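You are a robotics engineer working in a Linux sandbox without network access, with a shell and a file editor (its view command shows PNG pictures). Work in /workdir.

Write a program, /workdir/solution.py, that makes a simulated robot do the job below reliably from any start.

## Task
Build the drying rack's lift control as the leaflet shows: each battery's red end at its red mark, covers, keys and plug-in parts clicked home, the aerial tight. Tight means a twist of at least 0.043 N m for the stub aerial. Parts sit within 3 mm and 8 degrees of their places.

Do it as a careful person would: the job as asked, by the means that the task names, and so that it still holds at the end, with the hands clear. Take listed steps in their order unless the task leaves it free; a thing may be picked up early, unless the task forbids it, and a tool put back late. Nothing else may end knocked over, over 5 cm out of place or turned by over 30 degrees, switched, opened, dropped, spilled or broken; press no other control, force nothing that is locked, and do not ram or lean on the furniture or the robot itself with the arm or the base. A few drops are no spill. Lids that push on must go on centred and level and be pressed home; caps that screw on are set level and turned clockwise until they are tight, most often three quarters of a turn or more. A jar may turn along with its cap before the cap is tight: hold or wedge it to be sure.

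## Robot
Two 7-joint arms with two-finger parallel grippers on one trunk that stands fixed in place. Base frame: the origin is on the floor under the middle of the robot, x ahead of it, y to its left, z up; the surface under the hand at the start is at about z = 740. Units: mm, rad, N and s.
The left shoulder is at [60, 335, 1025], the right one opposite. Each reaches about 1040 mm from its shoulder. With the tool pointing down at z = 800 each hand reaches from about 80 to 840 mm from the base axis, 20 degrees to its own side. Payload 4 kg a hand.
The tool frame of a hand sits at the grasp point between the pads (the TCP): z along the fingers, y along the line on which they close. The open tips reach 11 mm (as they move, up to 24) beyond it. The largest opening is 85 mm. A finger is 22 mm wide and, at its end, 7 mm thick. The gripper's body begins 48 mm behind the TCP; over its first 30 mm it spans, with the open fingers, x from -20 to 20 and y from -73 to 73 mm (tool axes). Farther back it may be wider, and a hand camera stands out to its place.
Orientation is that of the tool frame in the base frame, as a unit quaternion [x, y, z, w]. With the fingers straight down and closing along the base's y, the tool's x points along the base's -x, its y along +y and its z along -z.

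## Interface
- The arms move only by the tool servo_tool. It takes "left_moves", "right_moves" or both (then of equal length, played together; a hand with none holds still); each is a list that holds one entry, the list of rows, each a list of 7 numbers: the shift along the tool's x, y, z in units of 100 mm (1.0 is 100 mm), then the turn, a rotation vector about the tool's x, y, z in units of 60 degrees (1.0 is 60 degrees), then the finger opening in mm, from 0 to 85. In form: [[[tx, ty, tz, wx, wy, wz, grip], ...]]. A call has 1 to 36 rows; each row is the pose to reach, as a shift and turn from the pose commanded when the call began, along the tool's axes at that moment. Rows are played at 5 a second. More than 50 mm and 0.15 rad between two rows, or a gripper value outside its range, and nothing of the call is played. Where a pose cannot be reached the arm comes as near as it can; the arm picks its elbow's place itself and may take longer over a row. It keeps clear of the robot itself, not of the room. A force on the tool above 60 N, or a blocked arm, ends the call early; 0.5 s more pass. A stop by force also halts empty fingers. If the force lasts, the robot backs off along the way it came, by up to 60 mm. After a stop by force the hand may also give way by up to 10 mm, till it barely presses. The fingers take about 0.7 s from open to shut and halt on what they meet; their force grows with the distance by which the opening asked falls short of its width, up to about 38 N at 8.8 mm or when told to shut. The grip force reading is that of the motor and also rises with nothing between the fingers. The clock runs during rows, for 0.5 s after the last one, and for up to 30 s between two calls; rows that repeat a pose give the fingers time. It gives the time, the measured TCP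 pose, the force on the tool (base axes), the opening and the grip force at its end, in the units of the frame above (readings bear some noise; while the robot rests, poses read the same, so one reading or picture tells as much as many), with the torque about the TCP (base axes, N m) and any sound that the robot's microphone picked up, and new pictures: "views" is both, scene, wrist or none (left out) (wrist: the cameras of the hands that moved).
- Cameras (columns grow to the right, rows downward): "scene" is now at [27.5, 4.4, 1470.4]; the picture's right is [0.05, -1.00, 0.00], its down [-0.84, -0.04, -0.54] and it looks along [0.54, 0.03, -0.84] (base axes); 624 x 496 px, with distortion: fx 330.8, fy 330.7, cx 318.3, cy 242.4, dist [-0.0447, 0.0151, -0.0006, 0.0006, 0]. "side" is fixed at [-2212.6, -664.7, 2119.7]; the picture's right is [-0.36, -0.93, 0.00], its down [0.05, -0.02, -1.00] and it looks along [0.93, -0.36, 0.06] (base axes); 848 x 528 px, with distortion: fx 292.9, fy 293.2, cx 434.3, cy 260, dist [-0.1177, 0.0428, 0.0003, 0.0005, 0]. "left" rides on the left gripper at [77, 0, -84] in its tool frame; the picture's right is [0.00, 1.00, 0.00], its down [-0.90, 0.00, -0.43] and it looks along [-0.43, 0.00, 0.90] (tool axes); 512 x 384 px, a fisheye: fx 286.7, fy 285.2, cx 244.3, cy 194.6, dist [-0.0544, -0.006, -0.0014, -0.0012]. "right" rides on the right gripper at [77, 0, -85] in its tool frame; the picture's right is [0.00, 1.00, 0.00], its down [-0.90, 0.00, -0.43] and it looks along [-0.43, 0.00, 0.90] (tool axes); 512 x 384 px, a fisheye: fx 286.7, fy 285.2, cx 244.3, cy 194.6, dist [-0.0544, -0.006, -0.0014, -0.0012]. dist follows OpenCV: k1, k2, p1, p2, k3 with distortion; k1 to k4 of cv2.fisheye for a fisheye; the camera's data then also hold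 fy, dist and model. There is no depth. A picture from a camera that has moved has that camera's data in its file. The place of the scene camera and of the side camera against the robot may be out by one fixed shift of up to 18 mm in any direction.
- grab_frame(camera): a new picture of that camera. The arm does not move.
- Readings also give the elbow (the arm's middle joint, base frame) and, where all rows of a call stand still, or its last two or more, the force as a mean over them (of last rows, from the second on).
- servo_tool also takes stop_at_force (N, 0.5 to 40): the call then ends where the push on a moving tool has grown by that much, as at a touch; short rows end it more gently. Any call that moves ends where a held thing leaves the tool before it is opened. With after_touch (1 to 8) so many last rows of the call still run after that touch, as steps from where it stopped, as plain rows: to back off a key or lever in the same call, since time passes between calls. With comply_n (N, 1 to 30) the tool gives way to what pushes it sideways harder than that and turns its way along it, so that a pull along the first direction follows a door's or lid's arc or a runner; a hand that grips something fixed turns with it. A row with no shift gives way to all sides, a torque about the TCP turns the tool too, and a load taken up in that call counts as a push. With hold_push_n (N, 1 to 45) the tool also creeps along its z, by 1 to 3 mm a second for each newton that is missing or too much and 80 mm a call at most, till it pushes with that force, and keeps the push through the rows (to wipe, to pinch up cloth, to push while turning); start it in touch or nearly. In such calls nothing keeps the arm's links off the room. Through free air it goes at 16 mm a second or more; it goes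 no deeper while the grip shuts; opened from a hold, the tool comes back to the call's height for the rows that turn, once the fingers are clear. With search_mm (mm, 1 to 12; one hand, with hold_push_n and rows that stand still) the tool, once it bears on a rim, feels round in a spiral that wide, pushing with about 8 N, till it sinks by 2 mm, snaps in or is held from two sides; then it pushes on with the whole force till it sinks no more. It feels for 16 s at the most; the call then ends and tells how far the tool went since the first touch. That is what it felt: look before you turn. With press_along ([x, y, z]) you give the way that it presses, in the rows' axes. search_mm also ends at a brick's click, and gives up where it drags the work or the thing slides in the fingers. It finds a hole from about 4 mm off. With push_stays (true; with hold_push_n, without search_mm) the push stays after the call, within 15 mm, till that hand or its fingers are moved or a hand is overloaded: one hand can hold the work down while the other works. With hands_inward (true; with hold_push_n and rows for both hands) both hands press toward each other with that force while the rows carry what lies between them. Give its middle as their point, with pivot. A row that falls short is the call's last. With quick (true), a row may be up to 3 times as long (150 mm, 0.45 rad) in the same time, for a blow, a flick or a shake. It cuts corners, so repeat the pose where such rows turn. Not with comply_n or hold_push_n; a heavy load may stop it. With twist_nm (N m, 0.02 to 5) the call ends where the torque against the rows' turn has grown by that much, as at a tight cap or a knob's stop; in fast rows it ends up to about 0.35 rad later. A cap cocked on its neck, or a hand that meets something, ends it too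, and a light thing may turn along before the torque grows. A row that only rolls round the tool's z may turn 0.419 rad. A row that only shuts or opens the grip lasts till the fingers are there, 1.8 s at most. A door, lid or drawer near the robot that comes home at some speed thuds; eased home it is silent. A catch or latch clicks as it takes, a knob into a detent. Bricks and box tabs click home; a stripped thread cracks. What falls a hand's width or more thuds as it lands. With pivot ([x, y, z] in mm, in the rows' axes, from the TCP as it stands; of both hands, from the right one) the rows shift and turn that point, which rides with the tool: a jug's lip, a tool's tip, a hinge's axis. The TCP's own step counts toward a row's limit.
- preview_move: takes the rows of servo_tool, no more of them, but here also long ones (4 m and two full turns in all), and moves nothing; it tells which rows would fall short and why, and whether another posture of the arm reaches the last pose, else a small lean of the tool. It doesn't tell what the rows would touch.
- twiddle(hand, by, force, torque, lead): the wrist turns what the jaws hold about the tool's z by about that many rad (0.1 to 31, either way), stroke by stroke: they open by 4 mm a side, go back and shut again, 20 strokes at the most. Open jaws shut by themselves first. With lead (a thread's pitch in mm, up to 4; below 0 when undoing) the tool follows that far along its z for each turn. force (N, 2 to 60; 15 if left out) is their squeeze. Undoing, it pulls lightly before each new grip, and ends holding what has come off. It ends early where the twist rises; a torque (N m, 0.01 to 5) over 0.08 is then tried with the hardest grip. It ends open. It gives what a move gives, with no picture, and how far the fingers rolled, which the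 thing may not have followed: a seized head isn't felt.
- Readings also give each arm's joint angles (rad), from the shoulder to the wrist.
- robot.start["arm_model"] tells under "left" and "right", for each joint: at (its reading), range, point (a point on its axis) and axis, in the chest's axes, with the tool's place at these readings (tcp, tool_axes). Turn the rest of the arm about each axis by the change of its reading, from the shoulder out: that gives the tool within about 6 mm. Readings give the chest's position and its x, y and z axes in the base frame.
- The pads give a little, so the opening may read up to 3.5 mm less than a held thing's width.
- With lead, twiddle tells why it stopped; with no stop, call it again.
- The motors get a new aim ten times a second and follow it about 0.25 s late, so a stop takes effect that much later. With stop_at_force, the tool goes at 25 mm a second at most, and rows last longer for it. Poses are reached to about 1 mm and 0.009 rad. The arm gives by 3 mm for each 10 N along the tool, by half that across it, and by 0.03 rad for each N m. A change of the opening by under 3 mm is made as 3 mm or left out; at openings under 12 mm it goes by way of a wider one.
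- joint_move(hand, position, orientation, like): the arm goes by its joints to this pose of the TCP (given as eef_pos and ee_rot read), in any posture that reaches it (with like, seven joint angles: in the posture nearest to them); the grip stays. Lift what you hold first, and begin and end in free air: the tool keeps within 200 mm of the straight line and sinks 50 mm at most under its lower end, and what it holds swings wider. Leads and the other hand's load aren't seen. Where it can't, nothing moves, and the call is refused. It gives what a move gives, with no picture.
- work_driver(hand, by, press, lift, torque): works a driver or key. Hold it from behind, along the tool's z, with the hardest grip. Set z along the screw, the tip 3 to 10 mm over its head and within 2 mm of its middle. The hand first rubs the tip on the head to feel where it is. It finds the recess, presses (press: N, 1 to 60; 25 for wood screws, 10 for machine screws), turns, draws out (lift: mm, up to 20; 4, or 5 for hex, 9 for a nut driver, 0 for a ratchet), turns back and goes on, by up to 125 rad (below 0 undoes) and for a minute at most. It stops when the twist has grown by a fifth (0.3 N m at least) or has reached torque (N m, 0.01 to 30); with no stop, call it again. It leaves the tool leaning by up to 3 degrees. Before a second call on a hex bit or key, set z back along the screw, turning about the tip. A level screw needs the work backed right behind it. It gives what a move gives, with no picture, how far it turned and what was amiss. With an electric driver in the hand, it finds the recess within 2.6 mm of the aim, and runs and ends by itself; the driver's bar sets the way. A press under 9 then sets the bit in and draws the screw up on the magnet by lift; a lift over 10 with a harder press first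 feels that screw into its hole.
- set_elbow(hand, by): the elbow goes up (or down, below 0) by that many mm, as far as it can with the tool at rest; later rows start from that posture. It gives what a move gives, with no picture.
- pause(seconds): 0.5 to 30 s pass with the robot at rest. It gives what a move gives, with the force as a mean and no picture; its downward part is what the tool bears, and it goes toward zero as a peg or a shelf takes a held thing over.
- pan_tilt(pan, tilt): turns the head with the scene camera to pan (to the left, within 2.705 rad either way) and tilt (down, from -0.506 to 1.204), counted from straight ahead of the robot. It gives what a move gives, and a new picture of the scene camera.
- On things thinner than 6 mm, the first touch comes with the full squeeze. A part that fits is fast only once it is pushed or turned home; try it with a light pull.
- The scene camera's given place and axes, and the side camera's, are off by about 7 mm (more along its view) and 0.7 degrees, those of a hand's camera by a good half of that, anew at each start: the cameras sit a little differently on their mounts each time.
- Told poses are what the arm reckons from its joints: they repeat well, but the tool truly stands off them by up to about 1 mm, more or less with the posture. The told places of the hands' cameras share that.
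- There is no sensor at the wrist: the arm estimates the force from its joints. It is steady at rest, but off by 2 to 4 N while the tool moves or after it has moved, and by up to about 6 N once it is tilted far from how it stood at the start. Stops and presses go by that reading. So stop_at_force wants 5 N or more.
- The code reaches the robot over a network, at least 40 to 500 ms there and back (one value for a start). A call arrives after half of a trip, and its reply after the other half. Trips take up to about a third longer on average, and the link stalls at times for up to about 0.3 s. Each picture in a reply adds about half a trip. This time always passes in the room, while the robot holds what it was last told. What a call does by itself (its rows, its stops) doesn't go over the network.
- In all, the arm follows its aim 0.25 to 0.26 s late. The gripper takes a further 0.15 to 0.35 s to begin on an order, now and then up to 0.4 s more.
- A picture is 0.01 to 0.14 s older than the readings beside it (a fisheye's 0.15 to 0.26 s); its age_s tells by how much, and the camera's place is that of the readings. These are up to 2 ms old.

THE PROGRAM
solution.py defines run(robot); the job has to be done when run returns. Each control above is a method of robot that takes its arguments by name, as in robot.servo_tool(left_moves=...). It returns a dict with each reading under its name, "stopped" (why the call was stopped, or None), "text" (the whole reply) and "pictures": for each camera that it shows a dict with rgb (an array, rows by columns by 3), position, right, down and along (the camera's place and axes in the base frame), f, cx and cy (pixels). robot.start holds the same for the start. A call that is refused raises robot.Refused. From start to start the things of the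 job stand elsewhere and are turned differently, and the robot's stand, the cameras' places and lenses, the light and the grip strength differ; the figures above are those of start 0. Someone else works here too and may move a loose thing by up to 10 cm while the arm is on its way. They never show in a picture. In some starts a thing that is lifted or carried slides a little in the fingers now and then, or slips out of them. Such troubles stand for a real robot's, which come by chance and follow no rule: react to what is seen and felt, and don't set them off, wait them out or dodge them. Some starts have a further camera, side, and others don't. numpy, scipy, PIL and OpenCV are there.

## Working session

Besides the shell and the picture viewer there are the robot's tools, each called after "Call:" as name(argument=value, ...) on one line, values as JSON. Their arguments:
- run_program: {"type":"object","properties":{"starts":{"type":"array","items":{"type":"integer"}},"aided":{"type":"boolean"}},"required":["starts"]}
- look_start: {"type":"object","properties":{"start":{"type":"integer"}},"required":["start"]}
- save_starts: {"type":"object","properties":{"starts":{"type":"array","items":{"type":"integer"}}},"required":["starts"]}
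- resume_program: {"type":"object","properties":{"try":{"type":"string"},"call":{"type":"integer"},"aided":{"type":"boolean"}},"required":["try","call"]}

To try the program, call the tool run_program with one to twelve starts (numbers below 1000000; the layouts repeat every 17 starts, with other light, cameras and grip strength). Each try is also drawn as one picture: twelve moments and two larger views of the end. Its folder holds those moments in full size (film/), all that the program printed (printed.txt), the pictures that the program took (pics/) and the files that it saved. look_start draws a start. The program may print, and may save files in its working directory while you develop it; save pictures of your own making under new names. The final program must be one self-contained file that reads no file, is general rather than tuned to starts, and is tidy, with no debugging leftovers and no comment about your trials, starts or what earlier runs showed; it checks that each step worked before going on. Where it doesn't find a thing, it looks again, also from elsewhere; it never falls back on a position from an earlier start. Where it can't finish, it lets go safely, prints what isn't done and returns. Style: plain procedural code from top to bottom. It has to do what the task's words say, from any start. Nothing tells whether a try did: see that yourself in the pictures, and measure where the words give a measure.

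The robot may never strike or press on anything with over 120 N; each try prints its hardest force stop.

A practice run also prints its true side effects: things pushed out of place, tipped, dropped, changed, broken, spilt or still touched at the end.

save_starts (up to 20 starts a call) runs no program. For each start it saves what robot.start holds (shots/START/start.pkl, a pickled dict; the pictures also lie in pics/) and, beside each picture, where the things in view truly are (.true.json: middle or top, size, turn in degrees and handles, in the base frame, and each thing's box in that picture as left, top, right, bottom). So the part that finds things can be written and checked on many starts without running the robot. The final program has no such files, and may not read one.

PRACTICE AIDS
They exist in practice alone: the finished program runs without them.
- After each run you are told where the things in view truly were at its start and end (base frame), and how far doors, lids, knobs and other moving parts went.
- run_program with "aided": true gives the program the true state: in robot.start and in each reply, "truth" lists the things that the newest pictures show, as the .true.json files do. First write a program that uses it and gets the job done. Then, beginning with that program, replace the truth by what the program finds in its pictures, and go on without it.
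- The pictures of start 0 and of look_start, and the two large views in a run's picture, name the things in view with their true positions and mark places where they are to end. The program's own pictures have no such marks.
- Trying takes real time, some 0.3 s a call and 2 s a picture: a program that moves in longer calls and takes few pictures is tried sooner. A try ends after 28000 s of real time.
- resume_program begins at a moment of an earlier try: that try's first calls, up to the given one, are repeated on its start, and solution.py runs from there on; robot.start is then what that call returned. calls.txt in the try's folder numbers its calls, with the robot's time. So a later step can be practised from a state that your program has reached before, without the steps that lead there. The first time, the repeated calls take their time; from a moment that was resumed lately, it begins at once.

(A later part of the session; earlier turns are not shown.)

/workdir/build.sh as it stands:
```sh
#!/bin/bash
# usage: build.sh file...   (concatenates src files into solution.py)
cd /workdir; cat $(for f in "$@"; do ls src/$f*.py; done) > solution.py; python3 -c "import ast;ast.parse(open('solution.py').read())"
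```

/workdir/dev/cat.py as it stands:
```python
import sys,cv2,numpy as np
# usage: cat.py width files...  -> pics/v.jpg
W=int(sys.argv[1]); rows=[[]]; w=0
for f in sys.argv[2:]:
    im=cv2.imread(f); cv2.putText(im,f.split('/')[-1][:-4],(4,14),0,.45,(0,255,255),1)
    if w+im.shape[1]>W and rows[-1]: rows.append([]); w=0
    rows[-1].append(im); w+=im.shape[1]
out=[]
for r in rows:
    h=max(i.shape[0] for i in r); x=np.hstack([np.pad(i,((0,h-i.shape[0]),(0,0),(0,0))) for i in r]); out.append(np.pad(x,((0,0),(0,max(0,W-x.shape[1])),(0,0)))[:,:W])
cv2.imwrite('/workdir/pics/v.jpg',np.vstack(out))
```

```bash
cd /workdir; cat src/h_job.py src/z_debug.py
```

```text
# ---------------------------------------------------------------- handling

def lower(hand, goal, force, step=2.0):
    """Lowers the tool toward the goal until it meets that force.  Returns how far above the goal it is."""
    stopped = move(hand, raised(goal, S.aim[hand][2, 3] - goal[2, 3]), goal, step=step, stop_at_force=force)["stopped"]
    short = S.tool[hand][2, 3] - goal[2, 3]
    if stopped:
        S.aim[hand] = raised(goal, short)
    elif short > 2:
        move(hand, raised(goal, short))
    return short


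def let_go(hand, spare, lift):
    S.load = None
    move(hand, S.aim[hand], grip=opening(hand) + spare, rest=3)
    move(hand, raised(S.aim[hand], lift), step=12, rest=2)


def pick(item, way):
    """Looks at the thing from above its grasp, takes it and lifts it."""
    hand, before = way.hand, item.T
    use(hand)
    travel(hand, raised(way.grasp, HOVER), grip=way.wide)
    view = snap(hand)
    relocate([view], item, 4)
    goal = item.T @ inv(before) @ way.grasp
    move(hand, raised(goal, 22), step=15)
    S.failed.append(goal[:3, 3])
    deeper = 1.5 * perched(item)
    if lower(hand, raised(goal, -deeper), 12, step=4) > 2.5 + deeper:
        raise Trouble("the fingers met something at the %s" % item.kind)
    move(hand, S.aim[hand], grip=0, rest=5)
    if abs(opening(hand) - way.width) > (5.5 if item.fallen and not way.final else 2.5):
        let_go(hand, way.wide - opening(hand), HOVER)
        raise Trouble("the fingers missed the %s" % item.kind)
    S.failed.pop()
    S.load, S.handled = item, item.kind
    S.held = frame((inv(S.tool[hand]) @ goal)[:3, 3] * [1, 0, 1]) @ inv(goal) @ item.T
    if way.final:
        view_load(hand, False)
    move(hand, raised(S.aim[hand], 30), step=10)


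def view_load(hand, carried):
    """Sees how the load sits between the pads: off to one side when just taken, lower when it has slid."""
    view, item, found = snap(hand), S.load, []
    before, centre = view.tool @ S.held, PARTS[item.kind].centre
    axes = tool_axes(heading(view.tool[:3, 1]) - 90)
    line, spread, far = (axes[:, 2], [.3, .3, 1.5], 9) if carried else (axes[:, 0], [1, .3, .03], -6)
    for shift, spin in ((0, 0), (-3, 0), (3, 0), (6, 0), (far, 0), (0, -8), (0, 8)):
        start = frame(apply(before, centre) + shift * line, tilted(spin * axes[:, 1]) @ before[:3, :3]) @ frame(-centre)
        found.append(fit([view], item.model, start, spread + [.5, 1, .5], (6, 4, 3, 2), axes))
    best = max(found, key=lambda fitted: fitted[1])
    T, share = best if best[1] > 1.3 * found[0][1] else found[0]
    log("  slide", [round(float(s), 2) for _, s in found])  #D
    show("hold", [view], item, T, share, before)  #D
    if not carried:
        item.share = share
    elif share < 0.55 * item.share:
        raise Trouble("the %s has shifted in the fingers" % item.kind)
    S.held = inv(view.tool) @ T
    view.screens += placed(item.pieces, T)
    return view


def sight(hand, seat):
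    """Brings the load over its seat and sees just where the two are; a large load first looks past itself."""
    kind, views = S.load.kind, []
    for aside in (1, 0) if PARTS[kind].size.max() > 60 else (0,):
        over = frame(UP * (PARTS[kind].entry + 22) + aside * (15 * UP - 75 * S.desk[:3, 1]))
        travel(hand, over @ S.shell.T @ seat @ inv(S.held))
        views.append(view_load(hand, True))
    relocate(views, S.shell, 8)


def lay_down(hand, target):
    """Lowers the load at the target until it is borne, and lets it go."""
    item, goal = S.load, target @ inv(S.held)
    travel(hand, raised(goal, 30))
    move(hand, raised(goal, 12), step=10)
    lower(hand, raised(goal, -4), 8, step=1.5)
    item.T = frame((*(S.tool[hand] @ S.held)[:2, 3], target[2, 3]), target[:3, :3])
    let_go(hand, 10, HOVER + 10)


def engage(hand, seat):
    """Sets the held part on its seat; where it meets a rim it tries the likeliest spot next."""
    entry = PARTS[S.load.kind].entry
    grid = np.stack(np.meshgrid(*[np.arange(-3, 3.1, 0.25)] * 2), -1)
    belief, S.clicks = np.exp(-norm(grid, axis=2) / 0.6), 0
    for hop in range(16):
        if hop % 4 == 0:
            sight(hand, seat)
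        goal = S.shell.T @ seat @ inv(S.held)
        aim = frame((*grid[np.unravel_index(cv2.GaussianBlur(belief, (0, 0), 2).argmax(), belief.shape)], 0)) @ goal
        if S.load.kind == "plate" and hop % 4 == 0:
            past_cover = frame(2.5 * S.shell.T[:3, 0]) @ aim
            move(hand, raised(past_cover, 22), raised(past_cover, entry + 4), step=4)
        move(hand, raised(aim, entry + 3), step=6)
        log("  lag", d6(inv(S.tool[hand]) @ raised(aim, entry + 3)))  #D
        lower(hand, raised(aim, -8), 8, step=1.5)
        miss = S.tool[hand][:3, 3] - goal[:3, 3]
        log("  engage", S.load.kind, aim[:2, 3] - goal[:2, 3], miss, S.clicks)  #D
        if miss[2] < entry - 2 or S.clicks:
            return
        belief *= 1 - 0.85 * np.exp(-(norm(grid - miss[:2], axis=2) / 0.7) ** 4)
        move(hand, raised(S.aim[hand], 3))
    raise Trouble("the %s does not go in" % S.load.kind)


def press(hand, force):
    lower(hand, raised(S.aim[hand], -10 - force), force)


def follow(hand, item, seat):
    """Sees how the work has shifted the shell, and with it the part on its seat."""
    view = snap(hand)
    view.screens += placed(item.pieces, S.shell.T @ seat)
    score, T = refit([view], S.shell, S.shell.T)
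    show("follow", [view], S.shell, T, score)  #D
    S.shell.T = T if score > 0.1 else S.shell.T
    item.T = S.shell.T @ seat


def press_home(hand, item):
    """Presses on the part with the shut finger tips.  Returns whether it clicked, or a loose fit is down."""
    balls, axes, p = hand_balls(0), S.aim[hand][:3, :3], PARTS[item.kind]
    tips = balls[:, :3] @ axes.T - UP * balls[:, 3:]
    top = np.r_[apply(item.T, p.centre + [0, p.aside, 0])[:2], apply(item.T, p.body)[:, 2].max()]
    goal = frame(top - tips[tips[:, 2] < tips[:, 2].min() + 0.5].mean(0), axes)
    move(hand, S.aim[hand], grip=0, rest=3)
    move(hand, raised(goal, 12), step=8)
    for preload, force in ((0, 25), (0, 38), (5, 40)):
        if preload:
            move(hand, raised(S.aim[hand], -preload), step=2, rest=1)
        press(hand, force)
        above = S.tool[hand][2, 3] - goal[2, 3]
        log("  thumb", item.kind, force, S.tool[hand][:3, 3] - goal[:3, 3], S.clicks)  #D
        home = S.clicks or (item.kind in ("battery", "board") and -3 < above < 1.5)
        if home or above < -3:
            break
    move(hand, raised(goal, 35), step=12)
    return home


def sweep(hand, place):
    """The tool's yaws over the place, from which and to which it is free to roll clockwise."""
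    blocks = obstacles(S.load, S.shell)
    yaws = np.arange(290, 69, -10) - posture(hand, frame(place, tool_axes(0))).roll
    room = np.array([min(gap(hand_balls(30), T, blocks), 2 * ease(hand, T) + 6)
                     for T in (frame(place, tool_axes(yaw)) for yaw in yaws)])
    a, b = max(runs(room >= min(10, np.sort(room)[-6])), key=np.ptp)
    log("  sweep", a, b, room.round().astype(int))  #D
    return yaws[a], yaws[min(b - 1, a + 18)]


def screw(hand, item, seat, first, last):
    """Turns the aerial down in strokes between the two yaws.  Returns whether the twist rose twice in a row."""
    reach = S.tool[hand][2, 3] - S.shell.T[2, 3] - seat[2, 3] - 1.5
    stopped, rolled = False, 0.0
    while rolled < 50:
        by, torque = (0.5, 0.075) if stopped else (np.radians(first - last), 0.05)
        why = take(S.robot.twiddle(hand=hand, by=float(by), force=20, torque=torque, lead=1.5))["stopped"] or ""
        S.load, S.aim[hand], S.grip[hand] = None, S.tool[hand], 30.0
        if (stopped and "twist" in why) or "nothing" in why:
            return "twist" in why
        stopped, rolled = "twist" in why, rolled + by
        follow(hand, item, seat)
        start = frame(item.T[:3, 3] + UP * reach, tool_axes(first))
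        steer(hand, glide(S.aim[hand], start, roll=winding(hand, start)) + [start] * 2)
        raise_elbow(hand)
    return False


def insert(item, way):
    """Sets the held part on its seat and drives it home.  Returns whether it is home."""
    hand, kind, seats = way.hand, item.kind, free_seats(item.kind)
    seat = min(seats, key=lambda seat: norm(S.shell.T @ seat - way.target))
    if kind == "aerial":
        first, last = sweep(hand, way.release[:3, 3])
        seat = seat @ flat(0, 0, 0, first - yaw_and_lean(S.shell.T @ seat @ inv(S.held))[0])
    engage(hand, seat)
    if kind == "aerial":
        home = screw(hand, item, seat, first, last)
    else:
        if not S.clicks:
            press(hand, 20)
        log("  press", kind, S.tool[hand][:3, 3] - (S.shell.T @ seat @ inv(S.held))[:3, 3], S.clicks)  #D
        home = S.clicks
    let_go(hand, 4.5, 40)
    follow(hand, item, seat)
    if not home and kind != "aerial":
        home = press_home(hand, item)
    item.T, item.fallen = S.shell.T @ seat, True
    if home:
        S.shell.pieces = S.shell.pieces + placed(item.pieces, seat)
        S.shell.model = model(S.shell.pieces, 2.5)
        S.things.remove(item)
        S.taken.append((kind, seat[1, 3]))
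    return home


def bring_home(kind, attempt):
    """Takes a part of this kind to its seat, by way of the table if it has to be turned or gripped anew."""
    if attempt:
        S.handled = kind if attempt > 3 else S.handled
        locate(tour(attempt), S.todo)
    item = next((item for item in S.things if item.kind == kind), None)
    if item is None:
        raise Trouble("the %s is not to be seen" % kind)
    for _ in range(6):
        inspect(item)
        way = warily(next_move, item)
        log(kind, way.hand, way.final, round(way.cost, 1), d6(way.grasp)[:3], "lean %.0f" % norm(yaw_and_lean(way.grasp)[1]), "call", S.robot.n)  #D
        pick(item, way)
        if not way.final:
            lay_down(way.hand, way.target)
        elif insert(item, way):
            return
    raise Trouble("the %s does not go home" % kind)


def back_off():
    """Lifts the working hand clear and lays its load on a bare spot."""
    hand, item = S.hand, S.load
    move(hand, raised(S.aim[hand], np.clip(S.table + 130 - S.aim[hand][2, 3], 0, 70)), step=15)
    if item:
        blocks, balls = obstacles(item), hand_balls(opening(hand) + 10)
        spots = rests(item, levelled(item.kind, item.T))
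        costs = [cost + strain(hand, T @ inv(S.held)) + worry(gap(balls, T @ inv(S.held), blocks)) for T, cost in spots]
        lay_down(hand, spots[np.argmin(costs)][0] if spots else item.T)
    unwind(hand)


def persist(step, subject):
    """Takes a step; after a mishap it backs off and takes it again."""
    for attempt in range(8):
        try:
            if attempt:
                back_off()
            return step(subject, attempt)
        except Trouble as trouble:
            print("Trying again, as %s." % trouble)
            log("TROUBLE", trouble)  #D
    raise Trouble("eight attempts have failed")


def run(robot):
    begin(robot)
    try:
        persist(first_look, draw_back())
        while S.todo:
            mark_step()  #D
            persist(bring_home, S.todo[0])
            S.todo.pop(0)
        print("The lift control is built.")
    except (Trouble, robot.Refused) as trouble:
        print("Stopped, as %s.  Not built in: %s." % (trouble, ", ".join(S.todo)))
    try:
        back_off()
        park(S.hand)
    except (Trouble, robot.Refused) as trouble:
        print("The hands are not clear, as %s." % trouble)

# ---- development only
import pickle, time
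np.set_printoptions(precision=2, suppress=True, linewidth=170)
LOG = open("log.txt", "a") if __name__ != "sol" else None
def log(*a):
    if LOG: print(*a, file=LOG, flush=True)
    else: print(*a)
def say(*a):
    print(*a)
    if LOG: log(*a)
def d6(T): return np.r_[T[:3, 3], rotvec(T[:3, :3])]
def overlay(view, items, centre, wmm=80, W=400, H=400, gamma=.65):
    C = camera(view); c = np.array(centre, float); a = c - C[:3, 3]; d = norm(a); a /= d
    r = unit(C[:3, 0] - a * (C[:3, 0] @ a)); dn = np.cross(a, r)
    u, w = np.meshgrid((np.arange(W) - W / 2) * wmm / W, (np.arange(H) - H / 2) * wmm / W)
    im = sample(view.picture["rgb"][..., ::-1].copy(), project(view, np.eye(4), c + u[..., None] * r + w[..., None] * dn))
    im = (255 * (im / 255.) ** gamma).astype(np.uint8)
    for k, (m, T) in enumerate(items):
        P = apply(T, m.P[outline(view, m, T)[0]]) - C[:3, 3]
        for x, y in np.stack([P @ r, P @ dn], 1) * (d / (P @ a))[:, None] * W / wmm + [W / 2, H / 2]:
            if abs(x) < 1e4 and abs(y) < 1e4: cv2.circle(im, (int(x * 16), int(y * 16)), 14, [(0, 255, 255), (255, 0, 255), (255, 255, 0)][k % 3], -1, cv2.LINE_AA, 4)
    return im
def grid(ims, n):
    ims = list(ims)
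    while len(ims) % n: ims.append(ims[0] * 0)
    return np.vstack([np.hstack(ims[i:i + n]) for i in range(0, len(ims), n)])
def keep(name, view, **more):
    pickle.dump(dict(pic=view.picture, hand=view.hand, tool=view.tool, grip=view.opening, mount=S.mount[view.hand], **more), open(name + ".pkl", "wb"))
def loadv(f, hand=None):
    d = pickle.load(open(f, "rb"))
    v = make_view(d.get("hand", hand), d["pic"], d["tool"] if "tool" in d else frame(*d["pose"]), d["grip"]); v.d = d; v.name = f
    return v
def odd_lines(r):
    return [l[:150] for l in r["text"].split("\n") if not l.startswith(("clock", "left_", "right_", "chest", "head pan", "left joints allow", "right joints allow", "hardest", "stops so far"))]
def state(hand, tag=""):
    r = S.reply
    say(tag, S.tool[hand][:3, 3], "off", S.tool[hand][:3, 3] - S.aim[hand][:3, 3], "F", r[hand + "_contact_force"], "M", r[hand + "_moment"], "g", opening(hand), r[hand + "_finger_force"], [l[:12] if l.startswith("stopped") else l for l in odd_lines(r)])
class Spy:
    def __init__(self, robot): self.robot = robot; self.start = robot.start; self.Refused = robot.Refused; self.n = 0; self.truths = []; self.truth = None
    def __getattr__(self, name):
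        def call(**k):
            r = getattr(self.robot, name)(**k); self.n += 1
            if r.get("truth"): self.truth = r["truth"]; self.truths.append(r["truth"])
            h = "left" if "left_moves" in k else "right" if "right_moves" in k else k.get("hand")
            brief = {a: b for a, b in k.items() if not a.endswith("_moves") and a != "views"}
            if h and h + "_eef_pos" in r:
                log("  #%d" % self.n, name[:5], h[0], len(k[h + "_moves"][0]) if name == "servo_tool" else "", brief or "", r[h + "_eef_pos"], "F", r[h + "_contact_force"], "g", r[h + "_grip_width"], "el", [round(x) for x in r[h + "_elbow"]], "q", np.round(r[h + "_joint angles"], 1), *odd_lines(r))
            else: log("  #%d" % self.n, name, brief)
            return r
        return call
TRUE_KIND = {"control back shell": "shell", "battery": "battery", "circuit board": "board", "radio module": "radio", "buzzer": "buzzer", "control face plate": "plate",
             "battery cover": "cover", "dimmer wheel": "wheel", "stub aerial": "aerial", **{c + " key cap": c for c in KEY_X}}
def true_frame(t):
    kind = TRUE_KIND[t["name"]]; c = np.array(t["centre"], float)
    if kind == "battery": return frame(c, turn("z", t["yaw"]) @ turn("y", 90))
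    R = turn("z", t["yaw"]) @ turn("y", t["tilt"] if t["tilt"] > 45 else 0)
    h = PARTS[kind].high[2]
    return frame(c - R[:, 2] * h / 2, R)

def from_truth(truth):
    S.table = 740.; S.things = []; S.fixtures = []; S.taken = []; S.hand = None; S.held = None; seen = set()
    for t in truth:
        key = (t["name"], tuple(t["centre"]))
        if key in seen: continue
        seen.add(key)
        if t["name"] in TRUE_KIND:
            it = thing(TRUE_KIND[t["name"]], true_frame(t)); S.things.append(it)
            if it.kind == "shell": S.shell = it
        elif t["name"] == "control leaflet":
            F = flat(*t["centre"][:2], 740, t["yaw"]); S.desk = F @ frame((0, -63 - 290, 0)); S.wall = 290 + 126; S.ends = (-260, 600)
            S.fixtures += placed([box(0, 47, 2000, 106, 0, 330)], F @ frame((0, -63, 0), turn("x", -23))) + placed([box(0, 205, 3000, 300, -500, 1500)], F)
        elif "leaflet" not in t["name"]:
            S.fixtures += placed([box(0, 0, *t["size"][:2], -t["size"][2] / 2, t["size"][2] / 2)], flat(*t["centre"], t["yaw"]))
    for it in S.things:
        if it.kind != "battery" and it.T[2, 2] > .99 and abs(it.T[2, 3] - 740) < 1.5: it.T[2, 3] = 740

def dump(name="state"):
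    d = {k: v for k, v in vars(S).items() if k != "robot"}
    d["reply"] = {k: v for k, v in d["reply"].items() if k != "pictures"}
    pickle.dump(d, open(name + ".pkl", "wb"))
def restore(f):
    vars(S).update(pickle.load(open(f, "rb")))

def pack(views): return [dict(hand=v.hand, picture=v.picture, tool=v.tool, opening=v.opening) for v in views]
def unpack(L): return [make_view(**d) for d in L]

def true_error(item, T):
    L = [t for t in (S.robot.truth or []) if TRUE_KIND.get(t["name"]) == item.kind]
    if not L: return ""
    p = PARTS[item.kind]; c = apply(T, (p.low + p.high) / 2); t = min(L, key=lambda t: norm(c - t["centre"]))
    return "ERR %s tilt %s" % (np.round(c - t["centre"], 1), t["tilt"])
def show(tag, views, item, T, score, before=None):
    before = item.T if before is None else before; c = PARTS[item.kind].centre
    R = views[0].tool[:3, :3] if tag == "hold" else np.eye(3)
    log(" ", tag, item.kind, "%.2f" % score, "shift", (apply(T, c) - apply(before, c)) @ R, "turn", rotvec(T[:3, :3] @ before[:3, :3].T) @ R, "z %.1f" % (T[2, 3] - S.table), true_error(item, T))
    if not views or not LOG: return
    name = "%03d_%s_%s" % (S.robot.n, tag, item.kind)
    cv2.imwrite(name + ".jpg", grid([overlay(v, [(item.model, T)], apply(T, c), max(70, PARTS[item.kind].size.max() * 1.3), 400, 320) for v in views], len(views)))
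    pickle.dump(dict(views=pack(views), screens=[v.screens for v in views], kind=item.kind, T=T, before=before, mount=S.mount, tint=S.tint, table=S.table, truth=S.robot.truth, todo=S.todo, taken=S.taken), open(name + ".pkl", "wb"))
def keep_tour(views):
    pickle.dump(dict(views=pack(views), truth=[t for L in S.robot.truths[-len(views):] for t in L]), open("%03d_tour.pkl" % S.robot.n, "wb")); dump("%03d_state" % S.robot.n)
    S.robot.truth = [t for L in S.robot.truths[-len(views):] for t in L]
def mark_step():
    log("STEP", S.todo[0], S.robot.n); dump("state%02d" % (len(ORDER) - len(S.todo)))
_run = run
def run(robot):
    t0 = time.process_time()
    try: _run(Spy(robot))
    finally: dump(); say("calls", S.robot.n, "clock", S.reply["clock"], "cpu %.0f" % (time.process_time() - t0))
```

```bash
cd /workdir; ./build.sh a_ b_ c_ d_ e_ f_ g_ h_ z_; wc solution.py
```

```text
 1689 11366 81215 solution.py
```

Call:
run_program(starts=[58,63,66,62,55,61,64,54], aided=true)

```text
start 58: the program ran to its end; ended at 1628 s after 720 calls; force stops 0; side effects: none; picture: runs/037_start58/film.png
truly, at the start (base frame, mm): control back shell middle [584.0, 133.0, 748.0], turned 136.0 degrees; battery middle [412.0, 246.0, 747.0], turned -117.0 degrees; battery middle [490.0, 248.0, 751.0], turned -42.0 degrees; circuit board middle [388.0, 116.0, 759.0], turned 133.0 degrees; radio module middle [344.0, 47.0, 745.0], turned -111.0 degrees; buzzer middle [497.0, 36.0, 745.0], turned -63.0 degrees; control face plate middle [560.0, -37.0, 749.0], turned -57.0 degrees; battery cover middle [715.0, -45.0, 749.0], turned -142.0 degrees; dimmer wheel middle [420.0, 6.0, 747.0], turned -140.0 degrees; stub aerial middle [654.0, -177.0, 748.0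], turned -110.0 degrees; green key cap middle [677.0, 10.0, 748.0], turned 168.0 degrees; red key cap middle [434.0, -45.0, 748.0], turned -73.0 degrees; blue key cap middle [620.0, -114.0, 748.0], turned -46.0 degrees; yellow key cap middle [695.0, -145.0, 748.0], turned -81.0 degrees; board rest middle [414.0, 145.0, 744.0], turned -45.0 degrees; battery rest middle [475.0, 231.0, 743.0], turned -42.0 degrees
truly, at the end (base frame, mm): control back shell middle [586.0, 135.0, 748.0], turned 133.0 degrees; circuit board middle [563.0, 161.0, 763.0], turned 133.0 degrees; control face plate middle [563.0, 160.0, 759.0], turned 133.0 degrees; battery cover middle [631.0, 87.0, 759.0], turned -47.0 degrees; dimmer wheel middle [522.0, 187.0, 776.0], turned -15.0 degrees; stub aerial middle [581.0, 123.0, 792.0], turned -26.0 degrees; green key cap middle [596.0, 142.0, 769.0], turned 132.0 degrees; red key cap middle [580.0, 160.0, 769.0], turned -138.0 degrees; blue key cap middle [563.0, 178.0, 769.0], turned -47.0 degrees; yellow key cap middle [547.0, 195.0, 769.0], turned -47.0 degrees; battery rest middle [475.0, 230.0, 743.0], turned -42.0 degrees; board rest middle [415.0, 146.0, 744.0], turned -45.0 degrees; control leaflet middle [711.0, 171.0, 887.0], turned -45.0 degrees
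The lift control is built.
calls 720 clock 1628.2 cpu 110

start 63: the program ran to its end; ended at 1579 s after 707 calls; force stops 0; side effects: none; picture: runs/037_start63/film.png
truly, at the start (base frame, mm): control back shell middle [672.0, 44.0, 748.0], turned -39.0 degrees; battery middle [530.0, 245.0, 747.0], turned -130.0 degrees; battery middle [641.0, 202.0, 747.0], turned 110.0 degrees; circuit board middle [428.0, 102.0, 760.0], turned 91.0 degrees; radio module middle [712.0, 113.0, 745.0], turned -140.0 degrees; buzzer middle [559.0, 295.0, 745.0], turned 160.0 degrees; control face plate middle [538.0, 7.0, 749.0], turned 180.0 degrees; battery cover middle [782.0, -87.0, 749.0], turned -35.0 degrees; dimmer wheel middle [739.0, -191.0, 747.0], turned 19.0 degrees; stub aerial middle [696.0, -131.0, 748.0], turned 148.0 degrees; green key cap middle [618.0, -71.0, 748.0], turned -146.0 degrees; red key cap middle [671.0, -180.0, 748.0], turned -104.0 degrees; blue key cap middle [741.0, -267.0, 748.0], turned 85.0 degrees; yellow key cap middle [656.0, -96.0, 748.0], turned -58.0 degrees; board rest middle [451.0, 138.0, 744.0], turned -45.0 degrees; battery rest middle [573.0, 187.0, 743.0], turned -47.0 degrees
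truly, at the end (base frame, mm): control back shell middle [681.0, 51.0, 748.0], turned -42.0 degrees; circuit board middle [707.0, 27.0, 763.0], turned -42.0 degrees; control face plate middle [707.0, 27.0, 759.0], turned -43.0 degrees; battery cover middle [633.0, 95.0, 759.0], turned -42.0 degrees; dimmer wheel middle [750.0, 5.0, 776.0], turned -6.0 degrees; green key cap middle [673.0, 43.0, 769.0], turned -132.0 degrees; red key cap middle [691.0, 27.0, 769.0], turned -137.0 degrees; blue key cap middle [708.0, 11.0, 769.0], turned -132.0 degrees; yellow key cap middle [726.0, -6.0, 769.0], turned -133.0 degrees; board rest middle [448.0, 138.0, 744.0], turned -45.0 degrees; battery rest middle [573.0, 187.0, 743.0], turned -47.0 degrees
Trying again, as the fingers missed the battery.
The lift control is built.
calls 707 clock 1579.1 cpu 117

start 66: the program ran to its end; ended at 1895 s after 837 calls; force stops 0; side effects: none; picture: runs/037_start66/film.png
truly, at the start (base frame, mm): control back shell middle [662.0, 51.0, 748.0], turned 144.0 degrees; battery middle [476.0, 198.0, 751.0], turned -43.0 degrees; battery middle [561.0, 308.0, 747.0], turned -60.0 degrees; circuit board middle [422.0, 108.0, 761.0], turned 140.0 degrees; radio module middle [379.0, 57.0, 745.0], turned 167.0 degrees; buzzer middle [547.0, 148.0, 745.0], turned -160.0 degrees; control face plate middle [564.0, -114.0, 749.0], turned -45.0 degrees; battery cover middle [754.0, -101.0, 749.0], turned -45.0 degrees; dimmer wheel middle [764.0, -180.0, 747.0], turned 139.0 degrees; stub aerial middle [645.0, -53.0, 748.0], turned 108.0 degrees; green key cap middle [691.0, -198.0, 748.0], turned -180.0 degrees; red key cap middle [711.0, -290.0, 748.0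], turned -173.0 degrees; blue key cap middle [589.0, -22.0, 748.0], turned -105.0 degrees; yellow key cap middle [705.0, -135.0, 748.0], turned -132.0 degrees; battery rest middle [491.0, 214.0, 743.0], turned -43.0 degrees; board rest middle [445.0, 111.0, 744.0], turned -50.0 degrees
truly, at the end (base frame, mm): control back shell middle [664.0, 46.0, 748.0], turned 138.0 degrees; circuit board middle [638.0, 70.0, 763.0], turned 138.0 degrees; control face plate middle [638.0, 70.0, 759.0], turned 137.0 degrees; battery cover middle [712.0, 3.0, 759.0], turned -42.0 degrees; dimmer wheel middle [594.0, 92.0, 776.0], turned -115.0 degrees; stub aerial middle [659.0, 34.0, 792.0], turned 112.0 degrees; green key cap middle [672.0, 54.0, 769.0], turned 138.0 degrees; red key cap middle [654.0, 70.0, 769.0], turned -42.0 degrees; blue key cap middle [636.0, 86.0, 769.0], turned -42.0 degrees; yellow key cap middle [619.0, 102.0, 769.0], turned -132.0 degrees; battery rest middle [491.0, 214.0, 743.0], turned -43.0 degrees; board rest middle [445.0, 111.0, 744.0], turned -50.0 degrees
Trying again, as the board slipped out.
Trying again, as the plate slipped out.
The lift control is built.
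calls 837 clock 1895.0 cpu 161

start 62: the program ran to its end; ended at 1475 s after 643 calls; force stops 0; side effects: none; picture: runs/037_start62/film.png
truly, at the start (base frame, mm): control back shell middle [547.0, -41.0, 748.0], turned -51.0 degrees; battery middle [390.0, 141.0, 747.0], turned -139.0 degrees; battery middle [485.0, 218.0, 747.0], turned 39.0 degrees; circuit board middle [328.0, 37.0, 759.0], turned 57.0 degrees; radio module middle [366.0, -59.0, 745.0], turned -119.0 degrees; buzzer middle [567.0, -189.0, 745.0], turned 33.0 degrees; control face plate middle [457.0, -103.0, 749.0], turned 141.0 degrees; battery cover middle [687.0, -204.0, 749.0], turned 131.0 degrees; dimmer wheel middle [610.0, -333.0, 747.0], turned -106.0 degrees; stub aerial middle [586.0, -240.0, 748.0], turned 118.0 degrees; green key cap middle [374.0, -130.0, 748.0], turned -158.0 degrees; red key cap middle [650.0, -130.0, 748.0], turned -51.0 degrees; blue key cap middle [611.0, -168.0, 748.0], turned -109.0 degrees; yellow key cap middle [673.0, -56.0, 748.0], turned 56.0 degrees; control leaflet middle [678.0, 70.0, 887.0], turned -45.0 degrees; battery rest middle [444.0, 118.0, 743.0], turned -45.0 degrees
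truly, at the end (base frame, mm): control back shell middle [552.0, -41.0, 748.0], turned -52.0 degrees; circuit board middle [573.0, -69.0, 763.0], turned -52.0 degrees; radio module middle [578.0, -55.0, 758.0], turned 128.0 degrees; buzzer middle [596.0, -78.0, 758.0], turned -63.0 degrees; control face plate middle [573.0, -68.0, 759.0], turned -52.0 degrees; battery cover middle [512.0, 11.0, 759.0], turned -52.0 degrees; dimmer wheel middle [612.0, -98.0, 776.0], turned -39.0 degrees; stub aerial middle [558.0, -30.0, 792.0], turned 138.0 degrees; green key cap middle [542.0, -48.0, 769.0], turned 38.0 degrees; red key cap middle [557.0, -67.0, 769.0], turned -53.0 degrees; blue key cap middle [571.0, -85.0, 769.0], turned -143.0 degrees; yellow key cap middle [586.0, -104.0, 769.0], turned 37.0 degrees; battery rest middle [444.0, 118.0, 743.0], turned -45.0 degrees; board rest middle [382.0, 30.0, 744.0], turned -37.0 degrees; large gear middle [732.0, -336.0, 744.0], turned -45.0 degrees
The lift control is built.
calls 643 clock 1475.3 cpu 97

start 55: the program ran to its end; ended at 1618 s after 713 calls; force stops 0; side effects: none; picture: runs/037_start55/film.png
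truly, at the start (base frame, mm): control back shell middle [616.0, 8.0, 748.0], turned -46.0 degrees; battery middle [523.0, 158.0, 751.0], turned -37.0 degrees; battery middle [550.0, 193.0, 751.0], turned -37.0 degrees; circuit board middle [418.0, 55.0, 760.0], turned -115.0 degrees; radio module middle [344.0, 109.0, 745.0], turned 22.0 degrees; buzzer middle [470.0, 198.0, 745.0], turned 57.0 degrees; control face plate middle [555.0, -97.0, 749.0], turned 119.0 degrees; battery cover middle [795.0, -163.0, 749.0], turned -156.0 degrees; dimmer wheel middle [694.0, -109.0, 747.0], turned -55.0 degrees; stub aerial middle [667.0, -180.0, 748.0], turned -80.0 degrees; green key cap middle [720.0, -218.0, 748.0], turned -113.0 degrees; red key cap middle [464.0, -22.0, 748.0], turned -122.0 degrees; blue key cap middle [503.0, -161.0, 748.0], turned 4.0 degrees; yellow key cap middle [667.0, -322.0, 748.0], turned 60.0 degrees; battery rest middle [537.0, 175.0, 743.0], turned -37.0 degrees; board rest middle [414.0, 74.0, 744.0], turned -45.0 degrees
truly, at the end (base frame, mm): control back shell middle [622.0, 4.0, 748.0], turned -49.0 degrees; control face plate middle [645.0, -22.0, 759.0], turned -48.0 degrees; battery cover middle [579.0, 53.0, 759.0], turned -49.0 degrees; dimmer wheel middle [685.0, -49.0, 776.0], turned -150.0 degrees; stub aerial middle [628.0, 16.0, 792.0], turned -15.0 degrees; green key cap middle [612.0, -2.0, 769.0], turned -49.0 degrees; red key cap middle [628.0, -21.0, 769.0], turned 131.0 degrees; blue key cap middle [644.0, -39.0, 769.0], turned 131.0 degrees; yellow key cap middle [659.0, -57.0, 769.0], turned -139.0 degrees; battery rest middle [536.0, 175.0, 743.0], turned -37.0 degrees; board rest middle [412.0, 75.0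, 744.0], turned -45.0 degrees; large gear middle [767.0, -301.0, 744.0], turned -45.0 degrees
Trying again, as the buzzer slipped out.
The lift control is built.
calls 713 clock 1617.8 cpu 122

start 61: the program ran to its end; ended at 2207 s after 853 calls; force stops 0; side effects: none; picture: runs/037_start61/film.png
truly, at the start (base frame, mm): control back shell middle [627.0, 145.0, 748.0], turned -43.0 degrees; battery middle [459.0, 279.0, 750.0], turned -52.0 degrees; battery middle [463.0, 344.0, 747.0], turned 172.0 degrees; circuit board middle [411.0, 196.0, 761.0], turned 134.0 degrees; radio module middle [374.0, 135.0, 745.0], turned -88.0 degrees; buzzer middle [546.0, 246.0, 745.0], turned -121.0 degrees; control face plate middle [532.0, -4.0, 749.0], turned -40.0 degrees; battery cover middle [714.0, 5.0, 749.0], turned 67.0 degrees; dimmer wheel middle [707.0, -134.0, 747.0], turned -152.0 degrees; stub aerial middle [616.0, -118.0, 748.0], turned -153.0 degrees; green key cap middle [609.0, 52.0, 748.0], turned 160.0 degrees; red key cap middle [807.0, -14.0, 748.0], turned 74.0 degrees; blue key cap middle [670.0, -193.0, 748.0], turned -59.0 degrees; yellow key cap middle [526.0, 109.0, 748.0], turned 88.0 degrees; control leaflet middle [710.0, 243.0, 887.0], turned -44.0 degrees; battery rest middle [495.0, 270.0, 743.0], turned -48.0 degrees
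truly, at the end (base frame, mm): control back shell middle [633.0, 143.0, 748.0], turned -46.0 degrees; circuit board middle [657.0, 117.0, 763.0], turned -46.0 degrees; control face plate middle [657.0, 117.0, 759.0], turned -46.0 degrees; battery cover middle [587.0, 190.0, 759.0], turned 134.0 degrees; dimmer wheel middle [699.0, 92.0, 776.0], turned -86.0 degrees; stub aerial middle [638.0, 155.0, 792.0], turned -11.0 degrees; green key cap middle [624.0, 135.0, 769.0], turned 44.0 degrees; red key cap middle [640.0, 118.0, 769.0], turned 48.0 degrees; blue key cap middle [657.0, 100.0, 769.0], turned 134.0 degrees; yellow key cap middle [674.0, 83.0, 769.0], turned 43.0 degrees; board rest middle [414.0, 216.0, 744.0], turned -45.0 degrees; battery rest middle [495.0, 270.0, 743.0], turned -48.0 degrees; control leaflet middle [710.0, 243.0, 887.0], turned -44.0 degrees
Trying again, as the board slipped out.
Trying again, as the blue slipped out.
The lift control is built.
calls 853 clock 2207.0 cpu 152

start 64: the program ran to its end; ended at 1661 s after 702 calls; force stops 0; side effects: none; picture: runs/037_start64/film.png
truly, at the start (base frame, mm): control back shell middle [562.0, 95.0, 748.0], turned -45.0 degrees; battery middle [382.0, 262.0, 747.0], turned -19.0 degrees; battery middle [490.0, 228.0, 747.0], turned -31.0 degrees; circuit board middle [374.0, 67.0, 758.0], turned -60.0 degrees; radio module middle [324.0, 119.0, 745.0], turned -47.0 degrees; buzzer middle [544.0, 211.0, 745.0], turned -136.0 degrees; control face plate middle [510.0, -55.0, 749.0], turned -50.0 degrees; battery cover middle [683.0, -11.0, 749.0], turned -134.0 degrees; dimmer wheel middle [630.0, -51.0, 747.0], turned -33.0 degrees; stub aerial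 middle [640.0, -124.0, 748.0], turned -148.0 degrees; green key cap middle [706.0, -252.0, 748.0], turned 29.0 degrees; red key cap middle [645.0, -258.0, 748.0], turned -141.0 degrees; blue key cap middle [850.0, -33.0, 748.0], turned -131.0 degrees; yellow key cap middle [544.0, 24.0, 748.0], turned -138.0 degrees; control leaflet middle [678.0, 211.0, 887.0], turned -45.0 degrees; battery rest middle [444.0, 260.0, 743.0], turned -44.0 degrees
truly, at the end (base frame, mm): control back shell middle [568.0, 95.0, 748.0], turned -48.0 degrees; circuit board middle [592.0, 69.0, 763.0], turned -48.0 degrees; control face plate middle [592.0, 70.0, 759.0], turned -48.0 degrees; battery cover middle [524.0, 144.0, 759.0], turned 133.0 degrees; dimmer wheel middle [633.0, 42.0, 776.0], turned -94.0 degrees; green key cap middle [559.0, 88.0, 769.0], turned -47.0 degrees; red key cap middle [575.0, 70.0, 769.0], turned 42.0 degrees; blue key cap middle [591.0, 52.0, 769.0], turned 42.0 degrees; yellow key cap middle [608.0, 34.0, 769.0], turned -48.0 degrees; battery rest middle [444.0, 260.0, 743.0], turned -44.0 degrees; board rest middle [378.0, 180.0, 744.0], turned -45.0 degrees; control leaflet middle [678.0, 211.0, 887.0], turned -45.0 degrees; large gear middle [732.0, -194.0, 744.0], turned -45.0 degrees
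The lift control is built.
calls 702 clock 1661.2 cpu 97

start 54: the program ran to its end; ended at 2144 s after 707 calls; force stops 0; side effects: none; picture: runs/037_start54/film.png
truly, at the start (base frame, mm): control back shell middle [515.0, 20.0, 748.0], turned -90.0 degrees; battery middle [513.0, 228.0, 751.0], turned -101.0 degrees; battery middle [570.0, 246.0, 751.0], turned -143.0 degrees; circuit board middle [376.0, 228.0, 758.0], turned 52.0 degrees; radio module middle [439.0, 86.0, 745.0], turned -160.0 degrees; buzzer middle [364.0, 173.0, 745.0], turned 93.0 degrees; control face plate middle [376.0, -86.0, 749.0], turned -67.0 degrees; battery cover middle [548.0, -156.0, 749.0], turned 96.0 degrees; dimmer wheel middle [445.0, 135.0, 747.0], turned -156.0 degrees; stub aerial middle [499.0, -234.0, 748.0], turned -27.0 degrees; green key cap middle [573.0, -84.0, 748.0], turned 169.0 degrees; red key cap middle [456.0, -107.0, 748.0], turned -64.0 degrees; blue key cap middle [584.0, 165.0, 748.0], turned -105.0 degrees; yellow key cap middle [353.0, -216.0, 748.0], turned -63.0 degrees; battery rest middle [535.0, 223.0, 743.0], turned -101.0 degrees; board rest middle [445.0, 210.0, 744.0], turned -90.0 degrees
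truly, at the end (base frame, mm): control back shell middle [519.0, 20.0, 748.0], turned -90.0 degrees; circuit board middle [519.0, -15.0, 763.0], turned -90.0 degrees; control face plate middle [519.0, -15.0, 759.0], turned -90.0 degrees; battery cover middle [519.0, 85.0, 759.0], turned 91.0 degrees; dimmer wheel middle [532.0, -62.0, 776.0], turned -139.0 degrees; stub aerial middle [532.0, 25.0, 792.0], turned -92.0 degrees; green key cap middle [508.0, 21.0, 769.0], turned -90.0 degrees; red key cap middle [508.0, -3.0, 769.0], turned 0.0 degrees; blue key cap middle [508.0, -27.0, 769.0], turned 0.0 degrees; yellow key cap middle [508.0, -51.0, 769.0], turned -90.0 degrees; guide roller middle [375.0, -395.0, 753.0], turned -90.0 degrees; large gear middle [430.0, -305.0, 744.0], turned -90.0 degrees; thrust bush middle [450.0, -390.0, 744.0], turned -90.0 degrees; board rest middle [445.0, 210.0, 744.0], turned -90.0 degrees; cable drum middle [535.0, -305.0, 757.0], turned -90.0 degrees; pinion shaft middle [540.0, -390.0, 781.0], turned -90.0 degrees
Trying again, as the battery slipped out.
Trying again, as the board slipped out.
Trying again, as the buzzer is not to be seen.
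Trying again, as the fingers missed the green.
The lift control is built.
calls 707 clock 2144.2 cpu 196
```

View /workdir/runs/037_start63/film.png

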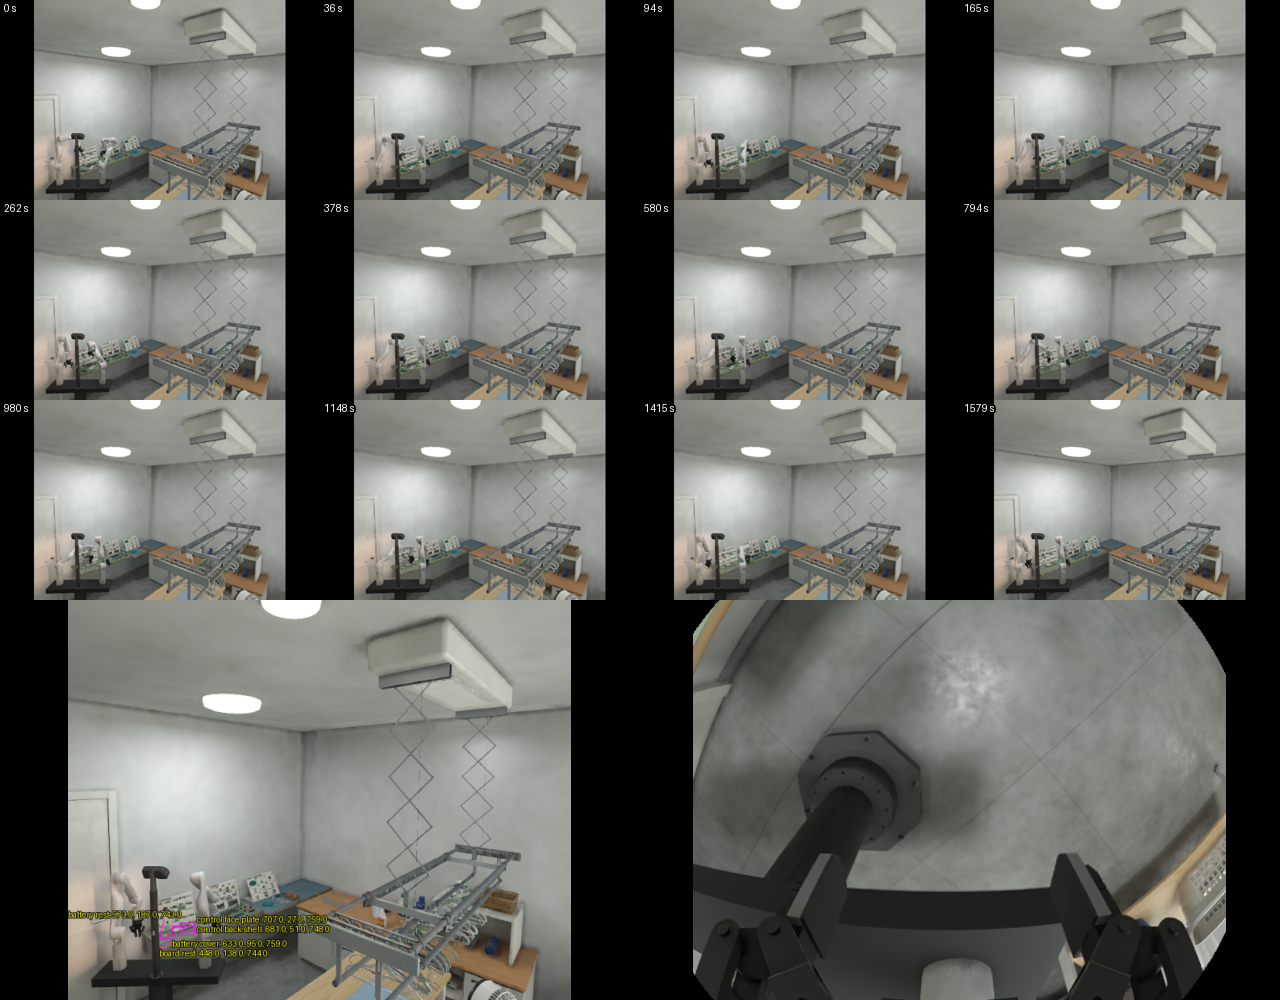

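```bash
cd /workdir; for s in 63 54; do echo == $s; grep -v '^  #' runs/037_start$s/log.txt | grep -n -B8 -A3 TROUBLE | cut -c1-200; done
```

```text
== 63
38-  travel 0 0 3.6
39-  travel 0 0 5.3
40-  travel 0 25 0.6
41-  travel 0 0 2.9
42-  inspect battery 0.42 shift [-0.23  0.3   0.02] turn [-0.    0.   -0.17] z 7.0 ERR [ 1.4  1.2 -0. ] tilt 0
43-battery left True 2.5 [531.37 246.18 768.93] lean 0 call 77
44-  travel 0 0 4.4
45-  relocate battery 0.38 shift [ 0.44 -0.12 -0.  ] turn [ 0.  -0.  -1.4] z 7.0 ERR [ 1.8  1.1 -0. ] tilt 0
46:TROUBLE the fingers missed the battery
47-  travel 0 0 6.4
48-  travel 0 0 8.8
49-  travel 0 0 9.5
== 54
40-  travel 0 0 6.5
41-  inspect battery 0.36 shift [ 0.44 -0.2  -0.08] turn [ -1.9  -13.12   0.4 ] z 10.8 ERR [ 0.2  0.3 -0.2] tilt 0
42-battery left True 8.9 [513.33 228.78 772.73] lean 1 call 49
43-  travel 0 0 5.9
44-  relocate battery 0.37 shift [-0.82  0.3   0.  ] turn [-0.    0.   -0.03] z 10.8 ERR [-0.6  0.6 -0.2] tilt 0
45-  slide [0.66, 0.67, 0.66, 0.35, 0.28, 0.54, 0.58]
46-  hold battery 0.66 shift [-0.56 -0.24 -0.01] turn [ 0.    0.09 -0.2 ] z 10.8 ERR [ 0.9  1.  -0.2] tilt 1
47-  travel 0 25 4.3
48:TROUBLE the battery slipped out
49-  travel 0 0 9.7
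50-  travel 0 0 10.5
51-  travel 0 0 6.4
--
118-  travel 0 0 7.0
119-  travel 0 0 8.2
120-  travel 0 0 11.7
121-  travel 0 0 6.0
122-  inspect board 0.41 shift [ 0.27 -0.05  0.05] turn [ 0.23 -0.02  0.1 ] z 6.2 ERR [0.5 0.2 0.2] tilt 14
123-board left False 12.9 [378.61 226.59 760.69] lean 0 call 158
124-  travel 0 0 5.7
125-  relocate board 0.43 shift [-0.05 -0.13 -0.  ] turn [ 0.  -0.  -0.1] z 6.2 ERR [0.5 0.1 0.2] tilt 14
126:TROUBLE the board slipped out
127-  travel 0 0 5.4
128-  travel 0 0 10.5
129-  travel 0 0 6.4
--
179-  hold board 0.63 shift [ 0.25  0.34 -0.14] turn [-0.11 -0.11  0.  ] z 37.9 ERR [-0.1 -0.1 -0.8] tilt 0
180-  relocate shell 0.36 shift [-0.   -0.4  -0.03] turn [0.01 0.   0.11] z -0.0 ERR [-0.5 -0.3  0.5] tilt 0
181-  lag [ 0.14  0.03 -0.28  0.27  0.02 -0.19]
182-  engage board [0. 0.] [ 0.68 -0.14  0.32] 0
183-  press board [ 0.98 -0.34  0.32] 0
184-  follow shell 0.42 shift [-0.07 -0.26 -0.02] turn [ 0.   -0.   -0.01] z -0.1 ERR [-0.6 -0.6  0.4] tilt 0
185-  thumb board 25 [ 0.19  0.29 -0.28] 0
186-STEP buzzer 248
187:TROUBLE the buzzer is not to be seen
188-  travel 0 0 6.8
189-  travel 0 0 10.5
190-  travel 0 0 6.4
--
366-  travel 0 0 2.1
367-  travel 0 0 6.1
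368-  inspect green 0.50 shift [ 0.25 -0.19 -0.02] turn [-0.    0.    0.42] z -0.0 ERR [0.3 0.1 0.4] tilt 0
369-  dimple green 0.12 -0.01
370-green left True 5.4 [420.32  60.13 775.86] lean 0 call 508
371-  travel 0 0 5.4
372-  travel 0 0 5.3
373-  relocate green 0.60 shift [ 0.33 -0.42 -0.  ] turn [ 0.   -0.   -0.18] z -0.0 ERR [ 0.7 -0.3  0.4] tilt 0
374:TROUBLE the fingers missed the green
375-  travel 0 0 10.9
376-  travel 0 0 10.5
377-  travel 0 0 6.4
```

```bash
cd /workdir; grep -n -B9 -A3 "TROUBLE the fingers missed" runs/037_start63/log.txt runs/037_start54/log.txt | cut -c1-260; ls runs/037_start63 | tail -8; python3 dev/cat.py 1200 $(ls runs/037_start63/*follow*jpg | tail -1) $(ls runs/037_start64/*follow*jpg | tail -1) $(ls runs/037_start63/*relocate_battery*jpg | head -2) $(ls runs/037_start54/*relocate_green*jpg | head -2)
```

```text
runs/037_start63/log.txt-125-  #81 servo l 8  [531.6, 246.6, 813.6] F [-0.8, -0.5, -0.5] g 25.6 el [330, 334, 1347] q [ 0.   0.7 -0.3  1.7  0.2  0.8  1.9]
runs/037_start63/log.txt-126-  #82 servo l 1  [531.7, 246.5, 813.8] F [-0.7, -0.5, -0.6] g 25.6 el [330, 333, 1347] q [ 0.   0.7 -0.3  1.7  0.2  0.8  1.9]
runs/037_start63/log.txt-127-  #83 grab_frame {'camera': 'left'}
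runs/037_start63/log.txt-128-  relocate battery 0.38 shift [ 0.44 -0.12 -0.  ] turn [ 0.  -0.  -1.4] z 7.0 ERR [ 1.8  1.1 -0. ] tilt 0
runs/037_start63/log.txt-129-  #84 servo l 2  [531.6, 246.3, 791.4] F [-0.1, -0.3, -0.4] g 25.6 el [342, 334, 1337] q [ 0.   0.7 -0.3  1.7  0.3  0.7  1.9]
runs/037_start63/log.txt-130-  #85 servo l 7 {'stop_at_force': 12} [532.0, 245.8, 768.6] F [-0.5, -0.5, 0.4] g 25.6 el [355, 331, 1325] q [ 0.   0.8 -0.2  1.7  0.3  0.7  1.9]
runs/037_start63/log.txt-131-  #86 servo l 6  [532.1, 245.8, 768.9] F [-0.3, -0.4, 0.5] g 0.0 el [355, 331, 1325] q [ 0.   0.8 -0.2  1.7  0.3  0.7  1.9]
runs/037_start63/log.txt-132-  #87 servo l 4  [532.0, 245.9, 768.9] F [-0.4, -0.2, 0.3] g 26.0 el [355, 331, 1325] q [ 0.   0.8 -0.2  1.7  0.3  0.7  1.9]
runs/037_start63/log.txt-133-  #88 servo l 6  [532.0, 245.9, 814.1] F [-0.1, -0.2, -0.6] g 26.0 el [330, 338, 1347] q [-0.   0.7 -0.3  1.7  0.3  0.8  1.9]
runs/037_start63/log.txt:134:TROUBLE the fingers missed the battery
runs/037_start63/log.txt-135-  #89 servo l 4  [532.5, 245.4, 869.9] F [-0.2, -0.6, -1.4] g 26.0 el [300, 343, 1370] q [-0.   0.6 -0.3  1.6  0.2  0.9  1.9]
runs/037_start63/log.txt-136-  travel 0 0 6.4
runs/037_start63/log.txt-137-  #90 servo l 7  [527.4, 244.1, 911.8] F [-0.5, -0.6, -0.6] g 84.7 el [269, 324, 1390] q [ 0.1  0.5 -0.2  1.6  0.2  1.   1.5]
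--
runs/037_start54/log.txt-881-  travel 0 0 5.3
runs/037_start54/log.txt-882-  #510 servo l 23  [419.6, 60.1, 820.6] F [-0.9, 0.6, 1.8] g 27.2 el [304, 243, 1357] q [ 0.4  0.7 -0.4  1.8  0.4  0.8  1.1]
runs/037_start54/log.txt-883-  #511 grab_frame {'camera': 'left'}
runs/037_start54/log.txt-884-  relocate green 0.60 shift [ 0.33 -0.42 -0.  ] turn [ 0.   -0.   -0.18] z -0.0 ERR [ 0.7 -0.3  0.4] tilt 0
runs/037_start54/log.txt-885-  #512 servo l 2  [419.9, 59.7, 797.4] F [-1.1, -0.3, 3.2] g 27.2 el [315, 234, 1345] q [ 0.4  0.7 -0.4  1.8  0.4  0.7  1.1]
runs/037_start54/log.txt-886-  #513 servo l 7 {'stop_at_force': 12} [421.1, 59.2, 775.8] F [-0.4, -0.2, 2.3] g 27.2 el [326, 227, 1334] q [ 0.4  0.7 -0.4  1.8  0.4  0.6  1.1]
runs/037_start54/log.txt-887-  #514 servo l 6  [421.0, 59.5, 775.9] F [-0.5, -0.2, 2.6] g 0.0 el [326, 227, 1335] q [ 0.4  0.7 -0.4  1.8  0.4  0.6  1.1]
runs/037_start54/log.txt-888-  #515 servo l 4  [421.1, 59.5, 775.9] F [-0.5, -0.2, 2.6] g 28.0 el [326, 227, 1335] q [ 0.4  0.7 -0.4  1.8  0.4  0.6  1.1]
runs/037_start54/log.txt-889-  #516 servo l 6  [420.0, 59.2, 821.1] F [-0.2, 1.0, 0.6] g 28.0 el [304, 246, 1357] q [ 0.4  0.7 -0.4  1.8  0.4  0.8  1.1]
runs/037_start54/log.txt:890:TROUBLE the fingers missed the green
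runs/037_start54/log.txt-891-  #517 servo l 4  [420.9, 59.2, 870.6] F [-1.2, -0.2, -0.3] g 28.0 el [281, 263, 1377] q [ 0.3  0.6 -0.5  1.7  0.3  0.9  1.2]
runs/037_start54/log.txt-892-  travel 0 0 10.9
runs/037_start54/log.txt-893-  #518 servo l 29  [532.4, 227.9, 911.4] F [-0.4, -0.2, 1.7] g 85.2 el [235, 232, 1395] q [ 0.5  0.5  0.3  1.7  0.1  0.9 -0.8]
state06.pkl
state07.pkl
state08.pkl
state09.pkl
state10.pkl
state11.pkl
state12.pkl
survey.pkl
```

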